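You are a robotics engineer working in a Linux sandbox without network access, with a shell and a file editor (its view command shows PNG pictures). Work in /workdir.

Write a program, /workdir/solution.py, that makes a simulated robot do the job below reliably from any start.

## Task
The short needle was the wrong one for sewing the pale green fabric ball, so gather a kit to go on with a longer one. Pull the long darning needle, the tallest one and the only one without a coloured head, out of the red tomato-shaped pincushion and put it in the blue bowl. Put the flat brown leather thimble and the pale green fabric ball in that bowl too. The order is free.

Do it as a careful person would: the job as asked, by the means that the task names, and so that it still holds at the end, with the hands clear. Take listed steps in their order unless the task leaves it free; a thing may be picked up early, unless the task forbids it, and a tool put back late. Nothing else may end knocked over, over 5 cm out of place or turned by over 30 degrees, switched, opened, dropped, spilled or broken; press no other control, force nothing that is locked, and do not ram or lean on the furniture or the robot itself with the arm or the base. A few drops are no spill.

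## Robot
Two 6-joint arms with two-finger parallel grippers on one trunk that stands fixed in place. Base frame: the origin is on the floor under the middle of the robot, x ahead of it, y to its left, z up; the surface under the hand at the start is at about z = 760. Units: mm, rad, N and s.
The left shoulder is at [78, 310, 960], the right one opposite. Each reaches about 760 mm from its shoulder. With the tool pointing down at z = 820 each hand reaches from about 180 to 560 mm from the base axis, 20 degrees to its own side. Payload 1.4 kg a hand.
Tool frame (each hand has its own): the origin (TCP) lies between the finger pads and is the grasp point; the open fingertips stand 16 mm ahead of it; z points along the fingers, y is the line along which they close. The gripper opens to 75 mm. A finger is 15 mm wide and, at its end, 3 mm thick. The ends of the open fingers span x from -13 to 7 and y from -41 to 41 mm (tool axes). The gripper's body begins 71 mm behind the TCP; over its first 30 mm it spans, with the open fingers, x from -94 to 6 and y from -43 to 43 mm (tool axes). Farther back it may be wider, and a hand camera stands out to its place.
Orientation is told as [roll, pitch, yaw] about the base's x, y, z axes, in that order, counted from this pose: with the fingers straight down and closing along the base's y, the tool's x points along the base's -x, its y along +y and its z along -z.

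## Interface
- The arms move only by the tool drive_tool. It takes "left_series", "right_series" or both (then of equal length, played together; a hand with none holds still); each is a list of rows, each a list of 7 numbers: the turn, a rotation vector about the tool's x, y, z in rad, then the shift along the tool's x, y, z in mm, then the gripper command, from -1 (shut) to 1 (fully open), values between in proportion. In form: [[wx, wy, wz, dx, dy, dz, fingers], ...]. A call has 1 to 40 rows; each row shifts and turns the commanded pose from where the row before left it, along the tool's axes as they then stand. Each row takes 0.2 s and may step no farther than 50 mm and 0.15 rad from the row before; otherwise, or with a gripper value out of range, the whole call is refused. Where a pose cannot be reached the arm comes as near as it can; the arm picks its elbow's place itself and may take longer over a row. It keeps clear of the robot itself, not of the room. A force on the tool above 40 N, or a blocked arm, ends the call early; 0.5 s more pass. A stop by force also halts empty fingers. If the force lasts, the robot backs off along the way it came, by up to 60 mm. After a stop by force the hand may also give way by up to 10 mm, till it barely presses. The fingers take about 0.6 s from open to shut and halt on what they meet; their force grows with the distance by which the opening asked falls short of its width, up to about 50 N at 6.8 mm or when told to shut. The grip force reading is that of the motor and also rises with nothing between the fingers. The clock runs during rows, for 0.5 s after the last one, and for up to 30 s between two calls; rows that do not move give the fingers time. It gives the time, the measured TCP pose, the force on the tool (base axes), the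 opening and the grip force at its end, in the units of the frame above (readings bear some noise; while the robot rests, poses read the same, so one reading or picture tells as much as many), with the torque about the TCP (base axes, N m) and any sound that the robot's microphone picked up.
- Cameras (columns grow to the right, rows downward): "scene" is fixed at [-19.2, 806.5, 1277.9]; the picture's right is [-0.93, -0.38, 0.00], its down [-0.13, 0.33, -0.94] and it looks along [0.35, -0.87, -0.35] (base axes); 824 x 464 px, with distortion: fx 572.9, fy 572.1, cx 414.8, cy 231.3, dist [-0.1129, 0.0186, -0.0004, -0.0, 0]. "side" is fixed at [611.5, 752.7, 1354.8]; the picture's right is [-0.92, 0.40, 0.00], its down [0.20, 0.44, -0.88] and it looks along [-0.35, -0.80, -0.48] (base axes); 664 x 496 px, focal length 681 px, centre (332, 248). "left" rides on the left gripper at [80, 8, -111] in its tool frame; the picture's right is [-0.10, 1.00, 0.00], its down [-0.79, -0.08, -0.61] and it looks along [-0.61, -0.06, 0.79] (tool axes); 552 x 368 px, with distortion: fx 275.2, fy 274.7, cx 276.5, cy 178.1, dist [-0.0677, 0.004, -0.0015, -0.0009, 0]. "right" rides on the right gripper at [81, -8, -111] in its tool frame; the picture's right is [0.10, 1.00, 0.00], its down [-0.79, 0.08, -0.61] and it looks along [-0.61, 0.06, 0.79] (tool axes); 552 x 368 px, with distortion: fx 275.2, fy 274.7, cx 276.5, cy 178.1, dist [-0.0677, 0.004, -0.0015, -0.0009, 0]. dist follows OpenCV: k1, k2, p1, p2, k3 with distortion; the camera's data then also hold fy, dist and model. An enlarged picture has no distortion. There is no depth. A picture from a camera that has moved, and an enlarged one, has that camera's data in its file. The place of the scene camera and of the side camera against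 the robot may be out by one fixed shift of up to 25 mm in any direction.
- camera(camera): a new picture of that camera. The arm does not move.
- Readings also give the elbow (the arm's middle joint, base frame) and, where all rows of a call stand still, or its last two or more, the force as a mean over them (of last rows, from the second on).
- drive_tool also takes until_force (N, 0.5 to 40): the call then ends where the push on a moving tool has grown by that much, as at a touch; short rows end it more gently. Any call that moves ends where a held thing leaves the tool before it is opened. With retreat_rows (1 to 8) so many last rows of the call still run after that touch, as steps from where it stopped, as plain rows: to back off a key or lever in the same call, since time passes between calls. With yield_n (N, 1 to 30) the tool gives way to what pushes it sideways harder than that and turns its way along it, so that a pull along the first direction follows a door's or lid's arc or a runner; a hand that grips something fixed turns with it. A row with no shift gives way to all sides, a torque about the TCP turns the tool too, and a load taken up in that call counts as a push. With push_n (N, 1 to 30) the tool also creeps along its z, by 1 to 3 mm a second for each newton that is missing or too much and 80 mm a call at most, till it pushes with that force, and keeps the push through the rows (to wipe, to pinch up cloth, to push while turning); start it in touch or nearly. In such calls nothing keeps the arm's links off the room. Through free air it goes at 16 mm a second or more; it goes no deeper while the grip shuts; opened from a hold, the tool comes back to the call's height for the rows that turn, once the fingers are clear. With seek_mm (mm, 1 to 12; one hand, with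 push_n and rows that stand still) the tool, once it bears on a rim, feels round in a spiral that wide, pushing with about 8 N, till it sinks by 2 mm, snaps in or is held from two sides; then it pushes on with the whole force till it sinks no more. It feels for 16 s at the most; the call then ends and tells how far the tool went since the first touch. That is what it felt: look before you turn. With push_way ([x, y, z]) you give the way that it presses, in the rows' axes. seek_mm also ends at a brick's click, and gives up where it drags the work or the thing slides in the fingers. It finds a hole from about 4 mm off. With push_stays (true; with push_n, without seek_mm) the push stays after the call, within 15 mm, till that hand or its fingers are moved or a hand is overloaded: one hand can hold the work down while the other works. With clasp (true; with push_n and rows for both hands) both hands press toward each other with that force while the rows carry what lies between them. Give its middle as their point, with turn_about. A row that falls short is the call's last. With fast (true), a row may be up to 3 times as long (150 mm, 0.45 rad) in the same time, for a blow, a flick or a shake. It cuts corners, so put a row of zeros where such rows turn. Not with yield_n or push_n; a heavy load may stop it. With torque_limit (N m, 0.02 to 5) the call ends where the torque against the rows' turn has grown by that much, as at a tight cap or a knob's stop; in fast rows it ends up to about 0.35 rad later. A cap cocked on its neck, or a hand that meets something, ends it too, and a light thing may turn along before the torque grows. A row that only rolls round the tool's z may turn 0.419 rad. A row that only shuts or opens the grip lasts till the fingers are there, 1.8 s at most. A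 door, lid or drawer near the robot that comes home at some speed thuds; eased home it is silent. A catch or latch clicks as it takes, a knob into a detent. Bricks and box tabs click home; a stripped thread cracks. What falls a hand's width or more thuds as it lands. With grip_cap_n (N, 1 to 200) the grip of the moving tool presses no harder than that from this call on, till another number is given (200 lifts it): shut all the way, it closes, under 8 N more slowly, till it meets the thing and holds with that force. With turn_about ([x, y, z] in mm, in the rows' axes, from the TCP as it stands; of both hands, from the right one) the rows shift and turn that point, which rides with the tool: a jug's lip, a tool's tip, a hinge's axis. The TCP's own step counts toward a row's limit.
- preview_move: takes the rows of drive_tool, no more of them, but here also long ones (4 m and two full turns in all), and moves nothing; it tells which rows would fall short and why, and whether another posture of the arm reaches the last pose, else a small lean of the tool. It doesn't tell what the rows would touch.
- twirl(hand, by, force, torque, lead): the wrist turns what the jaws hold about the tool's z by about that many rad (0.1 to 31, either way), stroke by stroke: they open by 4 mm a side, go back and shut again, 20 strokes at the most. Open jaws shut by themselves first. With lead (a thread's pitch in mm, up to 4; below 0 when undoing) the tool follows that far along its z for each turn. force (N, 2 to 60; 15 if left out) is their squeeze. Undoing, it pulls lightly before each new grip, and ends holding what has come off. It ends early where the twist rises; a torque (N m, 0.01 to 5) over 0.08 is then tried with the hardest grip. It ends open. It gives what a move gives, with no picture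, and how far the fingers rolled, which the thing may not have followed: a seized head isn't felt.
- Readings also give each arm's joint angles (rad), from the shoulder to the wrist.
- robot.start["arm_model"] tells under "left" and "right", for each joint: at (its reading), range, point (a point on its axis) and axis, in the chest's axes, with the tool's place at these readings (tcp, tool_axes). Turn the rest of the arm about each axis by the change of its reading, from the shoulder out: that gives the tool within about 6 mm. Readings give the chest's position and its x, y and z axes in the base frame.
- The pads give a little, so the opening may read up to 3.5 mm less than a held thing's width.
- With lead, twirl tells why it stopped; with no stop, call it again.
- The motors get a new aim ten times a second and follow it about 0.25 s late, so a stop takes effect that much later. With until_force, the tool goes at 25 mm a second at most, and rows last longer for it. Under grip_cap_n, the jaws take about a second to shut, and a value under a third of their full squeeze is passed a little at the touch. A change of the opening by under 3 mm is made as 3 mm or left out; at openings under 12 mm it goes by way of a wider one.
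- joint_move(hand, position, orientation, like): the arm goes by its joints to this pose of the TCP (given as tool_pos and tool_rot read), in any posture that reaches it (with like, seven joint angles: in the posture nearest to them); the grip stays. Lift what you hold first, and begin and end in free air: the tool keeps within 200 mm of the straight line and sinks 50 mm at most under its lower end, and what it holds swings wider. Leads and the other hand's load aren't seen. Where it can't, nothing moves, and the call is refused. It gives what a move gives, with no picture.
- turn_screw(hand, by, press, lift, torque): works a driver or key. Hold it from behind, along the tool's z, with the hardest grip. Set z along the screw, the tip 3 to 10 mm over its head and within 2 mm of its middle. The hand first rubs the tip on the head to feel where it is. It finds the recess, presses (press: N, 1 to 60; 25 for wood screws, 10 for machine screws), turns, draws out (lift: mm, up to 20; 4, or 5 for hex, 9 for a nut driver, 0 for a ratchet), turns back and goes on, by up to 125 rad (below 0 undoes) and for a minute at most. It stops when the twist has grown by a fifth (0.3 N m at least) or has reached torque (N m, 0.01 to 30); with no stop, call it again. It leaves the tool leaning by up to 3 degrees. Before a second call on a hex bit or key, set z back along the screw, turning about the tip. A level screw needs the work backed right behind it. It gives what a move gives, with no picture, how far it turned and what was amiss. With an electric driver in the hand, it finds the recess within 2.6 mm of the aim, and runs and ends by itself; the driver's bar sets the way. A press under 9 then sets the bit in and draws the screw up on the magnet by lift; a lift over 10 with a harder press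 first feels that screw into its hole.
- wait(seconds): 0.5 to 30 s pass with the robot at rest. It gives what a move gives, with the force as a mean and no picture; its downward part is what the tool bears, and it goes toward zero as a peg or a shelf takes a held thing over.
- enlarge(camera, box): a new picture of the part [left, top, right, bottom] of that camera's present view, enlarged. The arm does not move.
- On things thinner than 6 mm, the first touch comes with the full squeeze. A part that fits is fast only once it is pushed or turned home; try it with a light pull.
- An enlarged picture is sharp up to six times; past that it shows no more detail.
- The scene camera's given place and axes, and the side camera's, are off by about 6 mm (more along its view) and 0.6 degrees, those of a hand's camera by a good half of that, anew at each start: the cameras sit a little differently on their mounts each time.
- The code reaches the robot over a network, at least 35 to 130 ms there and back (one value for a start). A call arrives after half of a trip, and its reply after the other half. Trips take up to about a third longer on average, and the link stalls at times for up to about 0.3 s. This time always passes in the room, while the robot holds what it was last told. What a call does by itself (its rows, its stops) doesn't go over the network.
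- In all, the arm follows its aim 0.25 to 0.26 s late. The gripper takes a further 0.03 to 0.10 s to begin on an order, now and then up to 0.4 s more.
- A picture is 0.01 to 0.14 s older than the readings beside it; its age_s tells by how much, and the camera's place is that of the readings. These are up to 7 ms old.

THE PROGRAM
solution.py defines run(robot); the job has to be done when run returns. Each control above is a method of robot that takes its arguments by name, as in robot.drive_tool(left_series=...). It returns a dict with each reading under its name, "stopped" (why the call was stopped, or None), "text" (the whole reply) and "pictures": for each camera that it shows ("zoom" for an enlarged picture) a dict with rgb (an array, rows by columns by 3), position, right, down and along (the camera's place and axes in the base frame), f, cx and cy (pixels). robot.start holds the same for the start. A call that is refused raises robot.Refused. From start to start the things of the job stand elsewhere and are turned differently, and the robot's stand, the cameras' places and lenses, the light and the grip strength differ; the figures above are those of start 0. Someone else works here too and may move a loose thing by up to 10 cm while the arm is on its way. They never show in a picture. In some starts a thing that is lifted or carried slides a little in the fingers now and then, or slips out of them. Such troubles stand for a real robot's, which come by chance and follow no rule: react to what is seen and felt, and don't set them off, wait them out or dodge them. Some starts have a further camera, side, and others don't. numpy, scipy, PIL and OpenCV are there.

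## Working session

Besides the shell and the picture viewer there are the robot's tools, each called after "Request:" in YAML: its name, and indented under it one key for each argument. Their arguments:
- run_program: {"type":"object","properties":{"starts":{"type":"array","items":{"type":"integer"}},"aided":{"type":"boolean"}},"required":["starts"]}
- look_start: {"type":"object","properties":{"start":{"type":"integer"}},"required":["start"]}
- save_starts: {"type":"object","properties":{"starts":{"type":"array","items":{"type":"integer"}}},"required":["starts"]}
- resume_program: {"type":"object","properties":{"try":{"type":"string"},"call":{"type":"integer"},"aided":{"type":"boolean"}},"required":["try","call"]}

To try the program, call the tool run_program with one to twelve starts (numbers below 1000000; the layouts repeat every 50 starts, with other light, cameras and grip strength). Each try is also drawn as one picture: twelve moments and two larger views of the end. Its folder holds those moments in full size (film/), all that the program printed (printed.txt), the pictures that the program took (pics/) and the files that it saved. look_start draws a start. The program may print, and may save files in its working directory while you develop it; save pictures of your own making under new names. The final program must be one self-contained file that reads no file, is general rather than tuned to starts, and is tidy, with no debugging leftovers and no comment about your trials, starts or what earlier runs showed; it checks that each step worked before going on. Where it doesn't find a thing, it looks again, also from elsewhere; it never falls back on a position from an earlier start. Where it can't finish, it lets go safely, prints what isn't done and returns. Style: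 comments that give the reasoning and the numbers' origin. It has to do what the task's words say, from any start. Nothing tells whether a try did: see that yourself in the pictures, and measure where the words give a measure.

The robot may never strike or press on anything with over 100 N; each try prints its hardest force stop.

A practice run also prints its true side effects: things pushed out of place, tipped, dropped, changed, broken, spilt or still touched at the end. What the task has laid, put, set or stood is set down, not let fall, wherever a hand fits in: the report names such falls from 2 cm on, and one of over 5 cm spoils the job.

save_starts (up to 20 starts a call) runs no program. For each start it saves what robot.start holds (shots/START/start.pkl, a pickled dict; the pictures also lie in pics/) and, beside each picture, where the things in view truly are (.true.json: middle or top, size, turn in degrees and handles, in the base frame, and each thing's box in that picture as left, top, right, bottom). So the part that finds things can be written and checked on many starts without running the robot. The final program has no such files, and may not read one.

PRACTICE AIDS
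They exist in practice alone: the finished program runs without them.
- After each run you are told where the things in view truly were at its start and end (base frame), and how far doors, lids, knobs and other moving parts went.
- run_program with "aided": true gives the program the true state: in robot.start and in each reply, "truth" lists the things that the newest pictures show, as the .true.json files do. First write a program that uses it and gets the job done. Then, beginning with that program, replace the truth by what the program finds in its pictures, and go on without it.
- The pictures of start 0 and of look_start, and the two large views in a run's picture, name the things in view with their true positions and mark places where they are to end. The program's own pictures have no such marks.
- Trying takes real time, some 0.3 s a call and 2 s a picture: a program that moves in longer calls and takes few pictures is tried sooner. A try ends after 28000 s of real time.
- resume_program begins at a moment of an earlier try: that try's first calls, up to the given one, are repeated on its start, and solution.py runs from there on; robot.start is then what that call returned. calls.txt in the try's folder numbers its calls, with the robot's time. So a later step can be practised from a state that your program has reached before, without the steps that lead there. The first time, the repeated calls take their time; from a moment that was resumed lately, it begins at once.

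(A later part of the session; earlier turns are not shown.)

Request:
run_program:
  starts: [53,27,29,28,54,26]
  aided: true

```text
start 53: the program ran to its end; ended at 194 s after 135 calls; force stops 0; side effects: none; picture: runs/030_start53/film.png
truly, at the start (base frame, mm): scrap bowl middle [409.0, 14.0, 782.0], turned -96.0 degrees; leather thimble middle [454.0, -257.0, 766.0], turned 66.0 degrees; fabric ball middle [430.0, -130.0, 775.0], turned -90.0 degrees; small thread reel middle [717.0, -412.0, 898.0], turned -90.0 degrees
truly, at the end (base frame, mm): long darning needle middle [407.0, 16.0, 767.0], turned -126.0 degrees; scrap bowl middle [410.0, 14.0, 782.0], turned -93.0 degrees; leather thimble middle [403.0, 24.0, 774.0], turned 93.0 degrees; fabric ball middle [430.0, -1.0, 784.0], turned -159.0 degrees; glass-headed pin middle [542.0, 164.0, 802.0], turned -16.0 degrees; glass-headed pin middle [548.0, 145.0, 804.0], turned 35.0 degrees; pincushion middle [565.0, 157.0, 782.0], turned 95.0 degrees; glass-headed pin middle [563.0, 134.0, 802.0], turned 86.0 degrees; glass-headed pin middle [588.0, 161.0, 802.0], turned -171.0 degrees; glass-headed pin middle [580.0, 143.0, 804.0], turned 138.0 degrees
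truly, parts that move: bail of the pot of finished beads turns from 0 (shut) to 165 (open) degrees: -0 at the start, -0 to -0 on the way, -0 at the end; sewing box lid turns from 0 (shut) to 93 (open) degrees: -0 at the start, -0 to -0 on the way, -0 at the end; second drawer of the notions chest slides from 0 (shut) to 140 (open) mm: 0 at the start, 0 to 0 on the way, 0 at the end; top drawer of the notions chest slides from 0 (shut) to 140 (open) mm: 0 at the start, 0 to 0 on the way, 0 at the end; third drawer of the notions chest slides from 0 (shut) to 140 (open) mm: 0 at the start, 0 to 0 on the way, 0 at the end; bottom drawer of the notions chest slides from 0 (shut) to 140 (open) mm: 0 at the start, 0 to 0 on the way, 0 at the end; lid of the recipe box turns from 0 (shut) to 110 (open) degrees: -0 at the start, -0 to -0 on the way, -0 at the end
All three things are in the bowl.

start 27: the program ran to its end; ended at 188 s after 132 calls; force stops 0; side effects: none; picture: runs/030_start27/film.png
truly, at the start (base frame, mm): scrap bowl middle [424.0, 50.0, 782.0], turned 26.0 degrees; leather thimble middle [433.0, -84.0, 766.0], turned -78.0 degrees; fabric ball middle [330.0, -80.0, 775.0], turned -90.0 degrees; sewing box lid middle [642.0, -231.0, 813.0], turned to -0.0 degrees (shut 0.0, open 93.0); pot of finished beads middle [580.0, 515.0, 790.0], turned 10.0 degrees; finished fabric bead middle [580.0, 486.0, 777.0], turned -90.0 degrees; finished fabric bead middle [580.0, 515.0, 777.0], turned -90.0 degrees; finished fabric bead middle [580.0, 543.0, 777.0], turned -90.0 degrees; sewing box middle [642.0, -231.0, 785.0], turned -91.0 degrees; finished fabric bead middle [605.0, 501.0, 777.0], turned -90.0 degrees; pincushion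 middle [470.0, 200.0, 782.0], turned 90.0 degrees; finished fabric bead middle [605.0, 529.0, 777.0], turned -90.0 degrees; bail of the pot of finished beads middle [630.0, 524.0, 822.0], turned to -0.0 degrees (shut 0.0, open 165.0); stray fabric scrap middle [634.0, 41.0, 766.0], its own corners [[628.0, 55.0, 766.0], [627.0, 33.0, 766.0], [639.0, 32.0, 766.0], [640.0, 43.0, 766.0]], 100% lying open; fabric scrap middle [680.0, -26.0, 766.0], its own corners [[677.0, -21.0, 766.0], [675.0, -31.0, 766.0], [682.0, -34.0, 766.0], [685.0, -20.0, 767.0]], 100% lying open
truly, at the end (base frame, mm): long darning needle middle [431.0, 45.0, 767.0], turned -141.0 degrees; scrap bowl middle [424.0, 50.0, 782.0], turned 26.0 degrees; leather thimble middle [436.0, 45.0, 774.0], turned -45.0 degrees; fabric ball middle [407.0, 36.0, 782.0], turned -64.0 degrees; glass-headed pin middle [462.0, 224.0, 804.0], turned -71.0 degrees; glass-headed pin middle [451.0, 194.0, 804.0], turned 32.0 degrees; glass-headed pin middle [466.0, 182.0, 802.0], turned 83.0 degrees; glass-headed pin middle [492.0, 207.0, 802.0], turned -174.0 degrees; pincushion middle [469.0, 205.0, 782.0], turned 92.0 degrees; glass-headed pin middle [483.0, 190.0, 804.0], turned 134.0 degrees; pot of finished beads middle [580.0, 515.0, 790.0], turned 10.0 degrees; thread spool middle [568.0, -590.0, 797.0], turned -90.0 degrees; top drawer of the notions chest middle [681.0, -410.0, 945.0], slid to 0.0 (shut 0.0, open 140.0); bail of the pot of finished beads middle [630.0, 524.0, 822.0], turned to -0.0 degrees (shut 0.0, open 165.0); second drawer of the notions chest middle [681.0, -410.0, 889.0], slid to 0.0 (shut 0.0, open 140.0); lid of the recipe box middle [696.0, -396.0, 1001.0], turned to -0.0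 degrees (shut 0.0, open 110.0)
truly, parts that move: sewing box lid turns from 0 (shut) to 93 (open) degrees: -0 at the start, -0 to -0 on the way, -0 at the end; bail of the pot of finished beads turns from 0 (shut) to 165 (open) degrees: -0 at the start, -0 to -0 on the way, -0 at the end; top drawer of the notions chest slides from 0 (shut) to 140 (open) mm: 0 at the start, 0 to 0 on the way, 0 at the end; second drawer of the notions chest slides from 0 (shut) to 140 (open) mm: 0 at the start, 0 to 0 on the way, 0 at the end; lid of the recipe box turns from 0 (shut) to 110 (open) degrees: -0 at the start, -0 to -0 on the way, -0 at the end; third drawer of the notions chest slides from 0 (shut) to 140 (open) mm: 0 at the start, 0 to 0 on the way, 0 at the end
All three things are in the bowl.

start 29: the program ran to its end; ended at 199 s after 139 calls; force stops 0; side effects: long darning needle was let fall 3 cm into its place; picture: runs/030_start29/film.png
truly, at the start (base frame, mm): scrap bowl middle [308.0, 113.0, 782.0], turned 14.0 degrees; leather thimble middle [404.0, -118.0, 766.0], turned -40.0 degrees; fabric ball middle [330.0, -80.0, 775.0], turned -90.0 degrees; pot of finished beads middle [580.0, 515.0, 790.0], turned 10.0 degrees; sewing box lid middle [642.0, -231.0, 813.0], turned to -0.0 degrees (shut 0.0, open 93.0); finished fabric bead middle [580.0, 486.0, 777.0], turned -90.0 degrees; finished fabric bead middle [580.0, 515.0, 777.0], turned -90.0 degrees; finished fabric bead middle [580.0, 543.0, 777.0], turned -90.0 degrees; pincushion middle [470.0, 200.0, 782.0], turned 90.0 degrees; sewing box middle [642.0, -231.0, 785.0], turned -91.0 degrees; finished fabric bead middle [605.0, 501.0, 777.0], turned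 -90.0 degrees; finished fabric bead middle [605.0, 529.0, 777.0], turned -90.0 degrees; bail of the pot of finished beads middle [630.0, 524.0, 822.0], turned to -0.0 degrees (shut 0.0, open 165.0); stray fabric scrap middle [634.0, 41.0, 766.0], its own corners [[628.0, 55.0, 766.0], [627.0, 33.0, 766.0], [639.0, 32.0, 766.0], [640.0, 43.0, 766.0]], 100% lying open; fabric scrap middle [680.0, -26.0, 766.0], its own corners [[677.0, -21.0, 766.0], [675.0, -31.0, 766.0], [682.0, -34.0, 766.0], [685.0, -20.0, 767.0]], 100% lying open
truly, at the end (base frame, mm): long darning needle middle [305.0, 114.0, 767.0], turned -163.0 degrees; scrap bowl middle [308.0, 113.0, 782.0], turned 14.0 degrees; leather thimble middle [314.0, 105.0, 774.0], turned -40.0 degrees; fabric ball middle [329.0, 129.0, 783.0], turned -38.0 degrees; glass-headed pin middle [444.0, 211.0, 802.0], turned -19.0 degrees; glass-headed pin middle [459.0, 223.0, 804.0], turned -70.0 degrees; glass-headed pin middle [449.0, 193.0, 804.0], turned 33.0 degrees; glass-headed pin middle [490.0, 207.0, 802.0], turned -173.0 degrees; glass-headed pin middle [464.0, 180.0, 802.0], turned 84.0 degrees; pincushion middle [467.0, 204.0, 782.0], turned 93.0 degrees; glass-headed pin middle [481.0, 190.0, 804.0], turned 136.0 degrees; top drawer of the notions chest middle [681.0, -410.0, 945.0], slid to 0.0 (shut 0.0, open 140.0); second drawer of the notions chest middle [681.0, -410.0, 889.0], slid to 0.0 (shut 0.0, open 140.0); lid of the recipe box middle [696.0, -396.0, 1001.0], turned to -0.0 degrees (shut 0.0, open 110.0); flat box for recipe sheets middle [698.0, -396.0, 994.0], turned -90.0 degrees; bobbin on the winder middle [568.0, -665.0, 818.0], turned -90.0 degrees
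truly, parts that move: sewing box lid turns from 0 (shut) to 93 (open) degrees: -0 at the start, -0 to -0 on the way, -0 at the end; bail of the pot of finished beads turns from 0 (shut) to 165 (open) degrees: -0 at the start, -0 to -0 on the way, -0 at the end; top drawer of the notions chest slides from 0 (shut) to 140 (open) mm: 0 at the start, 0 to 0 on the way, 0 at the end; second drawer of the notions chest slides from 0 (shut) to 140 (open) mm: 0 at the start, 0 to 0 on the way, 0 at the end; lid of the recipe box turns from 0 (shut) to 110 (open) degrees: -0 at the start, -0 to -0 on the way, -0 at the end; third drawer of the notions chest slides from 0 (shut) to 140 (open) mm: 0 at the start, 0 to 0 on the way, 0 at the end
All three things are in the bowl.

start 28: the program ran to its end; ended at 189 s after 133 calls; force stops 0; side effects: none; picture: runs/030_start28/film.png
truly, at the start (base frame, mm): scrap bowl middle [408.0, -50.0, 782.0], turned -155.0 degrees; leather thimble middle [463.0, -271.0, 766.0], turned -178.0 degrees; fabric ball middle [380.0, -180.0, 775.0], turned -90.0 degrees; pot of finished beads middle [630.0, 415.0, 790.0], turned 10.0 degrees; finished fabric bead middle [630.0, 415.0, 777.0], turned -90.0 degrees; finished fabric bead middle [630.0, 443.0, 777.0], turned -90.0 degrees; finished fabric bead middle [630.0, 386.0, 777.0], turned -90.0 degrees; finished fabric bead middle [655.0, 429.0, 777.0], turned -90.0 degrees; finished fabric bead middle [655.0, 400.0, 777.0], turned -90.0 degrees; bail of the pot of finished beads middle [680.0, 424.0, 822.0], turned to -0.0 degrees (shut 0.0, open 165.0); sewing box lid middle [691.0, -331.0, 813.0], turned to -0.0 degrees (shut 0.0, open 93.0); small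 thread reel middle [667.0, -462.0, 898.0], turned -90.0 degrees; sewing box middle [692.0, -331.0, 785.0], turned -91.0 degrees; pincushion middle [520.0, 100.0, 782.0], turned 90.0 degrees
truly, at the end (base frame, mm): long darning needle middle [405.0, -54.0, 767.0], turned -109.0 degrees; scrap bowl middle [408.0, -50.0, 782.0], turned -155.0 degrees; leather thimble middle [398.0, -47.0, 774.0], turned -164.0 degrees; fabric ball middle [417.0, -66.0, 784.0], turned -150.0 degrees; glass-headed pin middle [494.0, 113.0, 802.0], turned -18.0 degrees; small thread reel middle [667.0, -462.0, 898.0], turned -90.0 degrees; pot of finished beads middle [630.0, 415.0, 790.0], turned 10.0 degrees; glass-headed pin middle [499.0, 95.0, 804.0], turned 33.0 degrees; pincushion middle [516.0, 106.0, 782.0], turned 93.0 degrees; glass-headed pin middle [539.0, 109.0, 802.0], turned -173.0 degrees; glass-headed pin middle [514.0, 82.0, 802.0], turned 84.0 degrees; bail of the pot of finished beads middle [680.0, 424.0, 822.0], turned to -0.0 degrees (shut 0.0, open 165.0); glass-headed pin middle [531.0, 92.0, 804.0], turned 136.0 degrees
truly, parts that move: bail of the pot of finished beads turns from 0 (shut) to 165 (open) degrees: -0 at the start, -0 to -0 on the way, -0 at the end; sewing box lid turns from 0 (shut) to 93 (open) degrees: -0 at the start, -0 to -0 on the way, -0 at the end; second drawer of the notions chest slides from 0 (shut) to 140 (open) mm: 0 at the start, 0 to 0 on the way, 0 at the end; third drawer of the notions chest slides from 0 (shut) to 140 (open) mm: 0 at the start, 0 to 0 on the way, 0 at the end; bottom drawer of the notions chest slides from 0 (shut) to 140 (open) mm: 0 at the start, 0 to 0 on the way, 0 at the end; bail of the small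 aluminium pot turns from 0 (shut) to 165 (open) degrees: -0 at the start, -0 to -0 on the way, -0 at the end
All three things are in the bowl.

start 54: the program ran to its end; ended at 199 s after 135 calls; force stops 0; side effects: leather thimble was let fall 5 cm into its place; picture: runs/030_start54/film.png
truly, at the start (base frame, mm): scrap bowl middle [488.0, -6.0, 782.0], turned 92.0 degrees; leather thimble middle [551.0, -184.0, 766.0], turned -97.0 degrees; fabric ball middle [430.0, -130.0, 775.0], turned -90.0 degrees
truly, at the end (base frame, mm): long darning needle middle [483.0, -4.0, 767.0], turned -118.0 degrees; scrap bowl middle [488.0, -6.0, 782.0], turned 92.0 degrees; leather thimble middle [505.0, -13.0, 771.0], turned -80.0 degrees; fabric ball middle [470.0, 8.0, 782.0], turned -112.0 degrees; glass-headed pin middle [545.0, 159.0, 802.0], turned -15.0 degrees; glass-headed pin middle [560.0, 171.0, 804.0], turned -67.0 degrees; glass-headed pin middle [551.0, 140.0, 804.0], turned 36.0 degrees; pincushion middle [568.0, 152.0, 782.0], turned 96.0 degrees; glass-headed pin middle [567.0, 129.0, 802.0], turned 88.0 degrees; glass-headed pin middle [591.0, 157.0, 802.0], turned -170.0 degrees; glass-headed pin middle [583.0, 139.0, 804.0], turned 139.0 degrees
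truly, parts that move: sewing box lid turns from 0 (shut) to 93 (open) degrees: -0 at the start, -0 to -0 on the way, -0 at the end
thimble, attempt 1: the thimble is not in the fingers
All three things are in the bowl.

start 26: the program ran to its end; ended at 222 s after 159 calls; force stops 0; side effects: none; picture: runs/030_start26/film.png
truly, at the start (base frame, mm): scrap bowl middle [527.0, 58.0, 782.0], turned -47.0 degrees; leather thimble middle [531.0, -60.0, 766.0], turned -171.0 degrees; fabric ball middle [430.0, -80.0, 775.0], turned -90.0 degrees
truly, at the end (base frame, mm): long darning needle middle [525.0, 65.0, 767.0], turned -98.0 degrees; scrap bowl middle [527.0, 58.0, 782.0], turned -47.0 degrees; leather thimble middle [514.0, 61.0, 773.0], turned -99.0 degrees; fabric ball middle [541.0, 63.0, 782.0], turned -57.0 degrees; glass-headed pin middle [544.0, 213.0, 802.0], turned -19.0 degrees; glass-headed pin middle [559.0, 225.0, 804.0], turned -70.0 degrees; glass-headed pin middle [549.0, 194.0, 804.0], turned 33.0 degrees; glass-headed pin middle [564.0, 182.0, 802.0], turned 84.0 degrees; pincushion middle [566.0, 205.0, 782.0], turned 93.0 degrees; glass-headed pin middle [589.0, 208.0, 802.0], turned -173.0 degrees; glass-headed pin middle [580.0, 191.0, 804.0], turned 136.0 degrees
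truly, parts that move: sewing box lid turns from 0 (shut) to 93 (open) degrees: -0 at the start, -0 to -0 on the way, -0 at the end
All three things are in the bowl.
```

```bash
cd /workdir && ls && wc -l src/*.py && cat dev/build.sh && cat src/a_head.py src/b_view.py
```

```text
dev
pics
runs
shots
solution.py
src
start0
  121 src/a_head.py
  176 src/b_view.py
  256 src/c_find.py
  114 src/d_needle.py
  150 src/e_arm.py
  112 src/f_plan.py
  427 src/g_job.py
 1356 total
#!/bin/bash
# build.sh dev|final
cd /workdir
if [ "$1" = final ]; then cat src/[a-z]_*.py | grep -v '^ *note(' > solution.py; else cat src/[a-z]_*.py dev/tail.py > solution.py; fi
python3 -c "import ast;ast.parse(open('solution.py').read())" && wc -l solution.py
"""Put the darning needle, the leather thimble and the fabric ball into the blue bowl.

The arms' readings are degrees off and the cameras sit loosely, so each hand first
calibrates itself from its own pictures, and every thing is measured again from close by
just before the hand goes for it. All lengths are in mm, in the base frame unless told.
"""
from collections import namedtuple
from itertools import combinations, cycle, product

import cv2
import numpy as np
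from scipy.ndimage import correlate1d, map_coordinates
from scipy.optimize import least_squares, minimize
from scipy.spatial.transform import Rotation

UP = np.array([0.0, 0.0, 1.0])
TABLE = 760.0                   # height of the table, from the robot's description
CLOTH = TABLE + 5               # top of the quilt and its mat, where nearly all texture is
WORK_AREA = (190, 720), (-480, 480)     # x and y range of the table that the hands can serve

# Measured sizes of the things.
BOWL_RADIUS, BOWL_DEPTH = 61.0, 43.0
BOWL_SECTION = (24, 34, 44, 52, 58), (6.5, 11, 19, 30, BOWL_DEPTH)     # inside: radius, height
BALL_RADIUS = 15.5
CUSHION_RADIUS, CUSHION_HEIGHT = 33.0, 44.0
THIMBLE_LENGTH, THIMBLE_WIDTH, THIMBLE_HEIGHT = 46.0, 25.0, 12.0
NEEDLE_LENGTH, NEEDLE_TOP = 60.0, TABLE + 80        # its top as it stands in the pincushion
# What the hand keeps clear of: a radius, and the top over the thing's middle (pins included).
BULK = {"ball": (17, 16), "thimble": (17, 7), "pincushion": (36, 39), "needle": (0, 0)}

# A finger is a wedge. Its end lies 16 ahead of the TCP and is 11 wide; the edge on the
# camera's side runs straight back, the other one flares out by 0.85 per mm.
TIP_Z, TIP_X, FLARE = 16.0, 5.5, 0.85
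FULL_OPENING = 75.0

# How each thing is taken: the opening (about 10 to spare on each side), the point of the tool
# frame that goes to the thing's middle, and the best tilt. Plumb, the whole end of a finger
# stands beside the low thimble; tilted by 20 degrees, the wedge is upright and takes least room.
Grip = namedtuple("Grip", "opening hold tilt")
GRIPS = {"thimble": Grip(46.0, np.array([-1.0, 0.0, 10.0]), 0),
         "ball": Grip(54.0, np.array([-4.0, 0.0, 3.0]), 20)}
SQUEEZE = 20            # N; ample for things of a few grams, and easy on leather and cloth
FULL_SQUEEZE = 200      # lifts the cap, for the needle: a looser grip lets it swivel
EMPTY = 4.0             # fingers closer than this hold neither ball nor thimble (8 even on its edge)
NEEDLE_OPENING, NEEDLE_HOLD = 18.0, np.array([0.0, 0.0, 5.0])
NEEDLE_OVERLAP = 8.0    # of its top beyond the middle of the pads; the fingers then clear the pins
PULL = 70.0             # frees the needle (20 in the cushion) and lifts its point over the pins
TRAVEL = TABLE + 115    # an empty hand at this height clears all things, the needle too (80)
CARRY = 75.0            # lifts a thing over the bowl's rim (43), though the arm may sag by 15
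# A load waits this far over the rim: little, so that it has not far to fall should it slip.
# The hand's height is good to 8 once it has touched the table, and to 15 before (the needle).
OVER_RIM = {"thimble": 9.0, "ball": 9.0, "needle": 30.0}
HEIGHT_DOUBT = 18.0     # of the hand's height as the pictures give it: 5 % of their distance
LET_GO = 14.0           # how far the fingers open to release a thing


class Trouble(Exception):
    """A step did not work; the message says which."""


class Missing(Trouble):
    """A search from all sides has not found a thing."""


# ------------------------------------------------------------------------------ geometry

def unit(v):
    return v / np.linalg.norm(v, axis=-1, keepdims=True)


def turn(rotation_vector):
    return Rotation.from_rotvec(rotation_vector).as_matrix()


def turn_between(start, end):
    """Rotation vector, in base axes, that takes one attitude to another."""
    return Rotation.from_matrix(end @ np.swapaxes(start, -1, -2)).as_rotvec()


def from_angles(roll_pitch_yaw):
    """Tool axes (as columns) for an orientation told the robot's way."""
    return Rotation.from_euler("xyz", roll_pitch_yaw).as_matrix() @ np.diag([-1.0, 1.0, -1.0])


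def attitude(heading, tilt, roll=0.0):
    """Tool axes facing `heading`, the fingers swung forward from plumb by `tilt` (degrees)."""
    return from_angles(np.radians(np.stack(np.broadcast_arrays(roll, -tilt, heading), axis=-1)))


def compass(heading):
    angle = np.radians(heading)
    return np.stack([np.cos(angle), np.sin(angle), 0 * angle], axis=-1)


def bearing(v):
    return np.degrees(np.arctan2(v[1], v[0]))


def askew(a, b):
    """Angle between two lines with these headings."""
    return np.abs((a - b + 90) % 180 - 90)


def apart(a, b):
    """Horizontal distance."""
    return np.linalg.norm((np.asarray(a) - b)[..., :2], axis=-1)


def at_height(point, z):
    return np.array([point[0], point[1], z])


def finger_points(opening, side, backs=(0, 12, 24, 36, 48, 60, 75)):
    """Points on the edges of one finger in the tool frame, `backs` mm behind its end."""
    points = []
    for back in backs:
        thickness = np.interp(back, [0, 25, 75], [3, 7, 27])
        for x in np.linspace(TIP_X, -TIP_X - FLARE * back, 3):
            points += [(x, side * (opening / 2 + t), TIP_Z - back) for t in (0, thickness)]
    return np.array(points)


# ------------------------------------------------------------------------------ pictures

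class View:
    """A hand camera's picture, with the arm's best knowledge of where the camera was."""

    def __init__(self, picture, arm):
        self.rgb = np.ascontiguousarray(picture["rgb"])
        f = picture["f"]
        self.matrix = np.array([[f, 0, picture["cx"]],
                                [0, picture.get("fy", f), picture["cy"]], [0, 0, 1]])
        self.distortion = np.array(picture.get("dist", np.zeros(5)), float)
        self.tcp, self.tool, self.opening = arm.p, arm.R, arm.width
        self.eye = arm.p + arm.R @ arm.camera_place
        self.axes = arm.R @ arm.camera_axes

    def shift(self, rotation, offset):
        """Correct the hand's pose by a turn about the TCP and an offset."""
        self.eye = self.tcp + rotation @ (self.eye - self.tcp) + offset
        self.tcp = self.tcp + offset
        self.axes, self.tool = rotation @ self.axes, rotation @ self.tool

    def pixels(self, points):
        points = np.asarray(points, float)
        local = (points - self.eye) @ self.axes
        x, y = np.moveaxis(local[..., :2] / np.maximum(local[..., 2:], 1.0), -1, 0)
        k1, k2, p1, p2, _ = self.distortion
        r2 = np.minimum(x * x + y * y, 3.0)     # the lens model holds only in the picture
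        gain = 1 + k1 * r2 + k2 * r2 * r2
        bent = np.stack([x * gain + 2 * p1 * x * y + p2 * (r2 + 2 * x * x),
                         y * gain + 2 * p2 * x * y + p1 * (r2 + 2 * y * y)], axis=-1)
        return bent * self.matrix.diagonal()[:2] + self.matrix[:2, 2]

    def rays(self, pixels):
        pixels = np.asarray(pixels, float).reshape(-1, 1, 2)
        flat = cv2.undistortPoints(pixels, self.matrix, self.distortion)[:, 0]
        return unit(np.column_stack([flat, np.ones(len(flat))])) @ self.axes.T

    def on_plane(self, pixels, z):
        """Where the pixels' rays meet the level z; rays that never do end far away."""
        rays = self.rays(pixels)
        return self.eye + rays * ((z - self.eye[2]) / np.minimum(rays[:, 2:], -1e-3))

    def scale(self, point):
        """Pixels per mm at a point."""
        return self.matrix[0, 0] / max((point - self.eye) @ self.axes[:, 2], 1.0)

    def free(self, margin=1.5):
        """Mask of the pixels that the hand itself doesn't cover."""
        mask = np.ones(self.rgb.shape[:2], np.uint8)
        body = np.array(list(product((8, -94), (-70, 70), (-56, -95))))
        for part in (finger_points(self.opening, 1, (0, 25)), finger_points(self.opening, -1, (0, 25)),
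                     finger_points(self.opening, 1, (25, 75)), finger_points(self.opening, -1, (25, 75)),
                     body):
            outline = cv2.convexHull(self.pixels(self.tcp + part @ self.tool.T).astype(np.int32))
            cv2.fillConvexPoly(mask, outline, 0)
            cv2.polylines(mask, [outline], True, 0, int(2 * margin * self.scale(self.tcp)) + 1)
        return mask

    def log_colours(self):
        """Logarithms of red, green and blue: their differences don't depend on brightness."""
        return cv2.split(np.log(cv2.GaussianBlur(self.rgb.astype(np.float32), (0, 0), 0.8) + 6))


def sample(image, pixels):
    return map_coordinates(image, [pixels[..., 1], pixels[..., 0]], order=1, cval=0.0)


def edge_steps(image, corners, shifts):
    """Outside less inside along a line of corners (turning right), for each shift of the line."""
    lengths = np.r_[0, np.linalg.norm(np.diff(corners, axis=0), axis=1).cumsum()]
    line = np.column_stack([np.interp(np.linspace(0, lengths[-1], 61), lengths, c) for c in corners.T])
    middles, outward = (line[1:] + line[:-1]) / 2, 1.2 * unit(np.diff(line, axis=0))[:, ::-1] * [1, -1]
    return sample(image, middles + outward + shifts[:, None]) - sample(image, middles - outward + shifts[:, None])


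def find_camera_offset(views):
    """How far the camera sits from its assumed place (tool axes), from the open fingertips.

    The outline of each fingertip is slid over the pictures till it has dark inside and
    bright outside; the camera is then put where it would see the tips there.
    """
    view = views[0]
    brightness = [np.log(v.rgb.max(axis=2) + 10.0) for v in views]
    shifts = np.mgrid[-18:18:0.5, -18:18:0.5].reshape(2, -1).T
    tips, seen = [], []
    for side in (-1, 1):
        # The open tips' inner faces are 38 from the middle (41 outside, 3 thick).
        corners = np.array([(-TIP_X - 24 * FLARE, 38, TIP_Z - 24), (-TIP_X, 38, TIP_Z),
                            (TIP_X, 38, TIP_Z), (TIP_X, 41, TIP_Z), (TIP_X, 44.5, TIP_Z - 24)])
        corners = view.tcp + (corners * [1, side, 1]) @ view.tool.T
        outline = view.pixels(corners)
        contrast = sum(edge_steps(image, outline[::side], shifts).clip(-0.2, 0.6).mean(axis=1)
                       for image in brightness)
        tips.append(corners[2])
        seen.append(outline[2] + shifts[contrast.argmax()])
    fit = least_squares(lambda d: (view.pixels(tips - view.tool @ d) - seen).ravel(), np.zeros(3))
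    # The mount is off by a few mm; more than that, or tips that disagree, is a false match.
    return fit.x if np.abs(fit.fun).max() < 1.5 and np.linalg.norm(fit.x) < 14 else None


def matched_rays(views):
    """Features seen in two views: the views' numbers and the two rays, for all pairs."""
    sift = cv2.SIFT_create(2000, contrastThreshold=0.015)
    features = []
    for view in views:
        grey = cv2.createCLAHE(2.0, (4, 4)).apply(cv2.cvtColor(view.rgb, cv2.COLOR_RGB2GRAY))
        spots, looks = sift.detectAndCompute(grey, view.free(margin=4))
        features.append((view.rays([s.pt for s in spots]), np.sqrt(looks / looks.sum(axis=1, keepdims=True)))
                        if len(spots) > 10 else None)
    rows = [np.empty((0, 8))]
    for a, b in combinations([i for i, f in enumerate(features) if f], 2):
        pairs = cv2.BFMatcher().knnMatch(features[a][1], features[b][1], k=2)
        rows += [np.r_[a, b, features[a][0][m.queryIdx], features[b][0][m.trainIdx]]
                 for m, runner_up in pairs if m.distance < 0.8 * runner_up.distance]
    rows = np.vstack(rows)
    return rows[:, 0].astype(int), rows[:, 1].astype(int), rows[:, 2:5], rows[:, 5:]


def adjust_views(views, doubt_degrees, doubt_height):
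    """Move the views till matched rays meet, and meet on the cloth where they are near it.

    The readings' error is nearly the same in neighbouring poses: one common turn and height
    offset, and per view only the joints' play (about 0.25 degrees and 1 mm). Returns the
    common part, or None, with the views untouched, where too few features agree.
    """
    a, b, ray_a, ray_b = matched_rays(views)
    tcps = np.array([v.tcp for v in views])
    arms = np.array([v.eye - v.tcp for v in views])
    spread = np.r_[[np.radians(doubt_degrees)] * 3, doubt_height,
                   ([np.radians(0.25)] * 3 + [1.0] * 3) * len(views)]

    def corrections(x):
        own = x[4:].reshape(-1, 6)
        return turn(own[:, :3]) @ turn(x[:3]), own[:, 3:] + x[3] * UP

    def misses(x):
        """Per match: how far the rays pass each other (pixels), and where (mm over the cloth)."""
        rotations, offsets = corrections(x)
        eyes = tcps + offsets + np.einsum("nij,nj->ni", rotations, arms)
        u = np.einsum("nij,nj->ni", rotations[a], ray_a)
        v = np.einsum("nij,nj->ni", rotations[b], ray_b)
        base, normal = eyes[b] - eyes[a], np.cross(u, v)
        along = (np.cross(base, v) * normal).sum(1) / np.maximum((normal ** 2).sum(1), 1e-9)
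        gap = (unit(np.cross(base, u)) * v).sum(1) * views[0].matrix[0, 0]
        return gap, eyes[a, 2] + along * u[:, 2] - CLOTH

    def refine(x, gap_scale, height_scale):
        """One Gauss-Newton step, with weights that ignore what is far beyond the scales."""
        residual = np.concatenate(misses(x))
        jacobian = np.column_stack([(np.concatenate(misses(x + step)) - residual) / step.sum()
                                    for step in np.diag(spread * 1e-3)])
        scales = np.repeat([gap_scale, height_scale], len(a))
        weights = 1 / (scales * (1 + (residual / scales) ** 2)) ** 2
        return x - np.linalg.solve(jacobian.T * weights @ jacobian + np.diag(spread ** -2),
                                   jacobian.T @ (weights * residual) + x / spread ** 2)

    if len(a) < 40:
        return None
    x = np.zeros(len(spread))
    for gap_scale in (20, 10, 5, 3, 2, 1, 1):
        x = refine(x, gap_scale, 1e9)
    gap, height = misses(x)
    levels = np.arange(-25.0, 26.0)
    x[3] -= levels[(np.abs(height[np.abs(gap) < 1.5] - levels[:, None]) < 5).sum(1).argmax()]
    for height_scale in (8, 6, 4, 3, 3, 3):
        x = refine(x, 0.7, height_scale)
    gap, height = misses(x)
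    agree = (np.abs(gap) < 1) & (np.abs(height) < 4)
    if min(np.sum(agree & ((a == i) | (b == i))) for i in range(len(views))) < 15 \
            or np.linalg.norm(x[:3]) > np.radians(10):
        return None
    for view, rotation, offset in zip(views, *corrections(x)):
        view.shift(rotation, offset)
    return turn(x[:3]), x[3]
```

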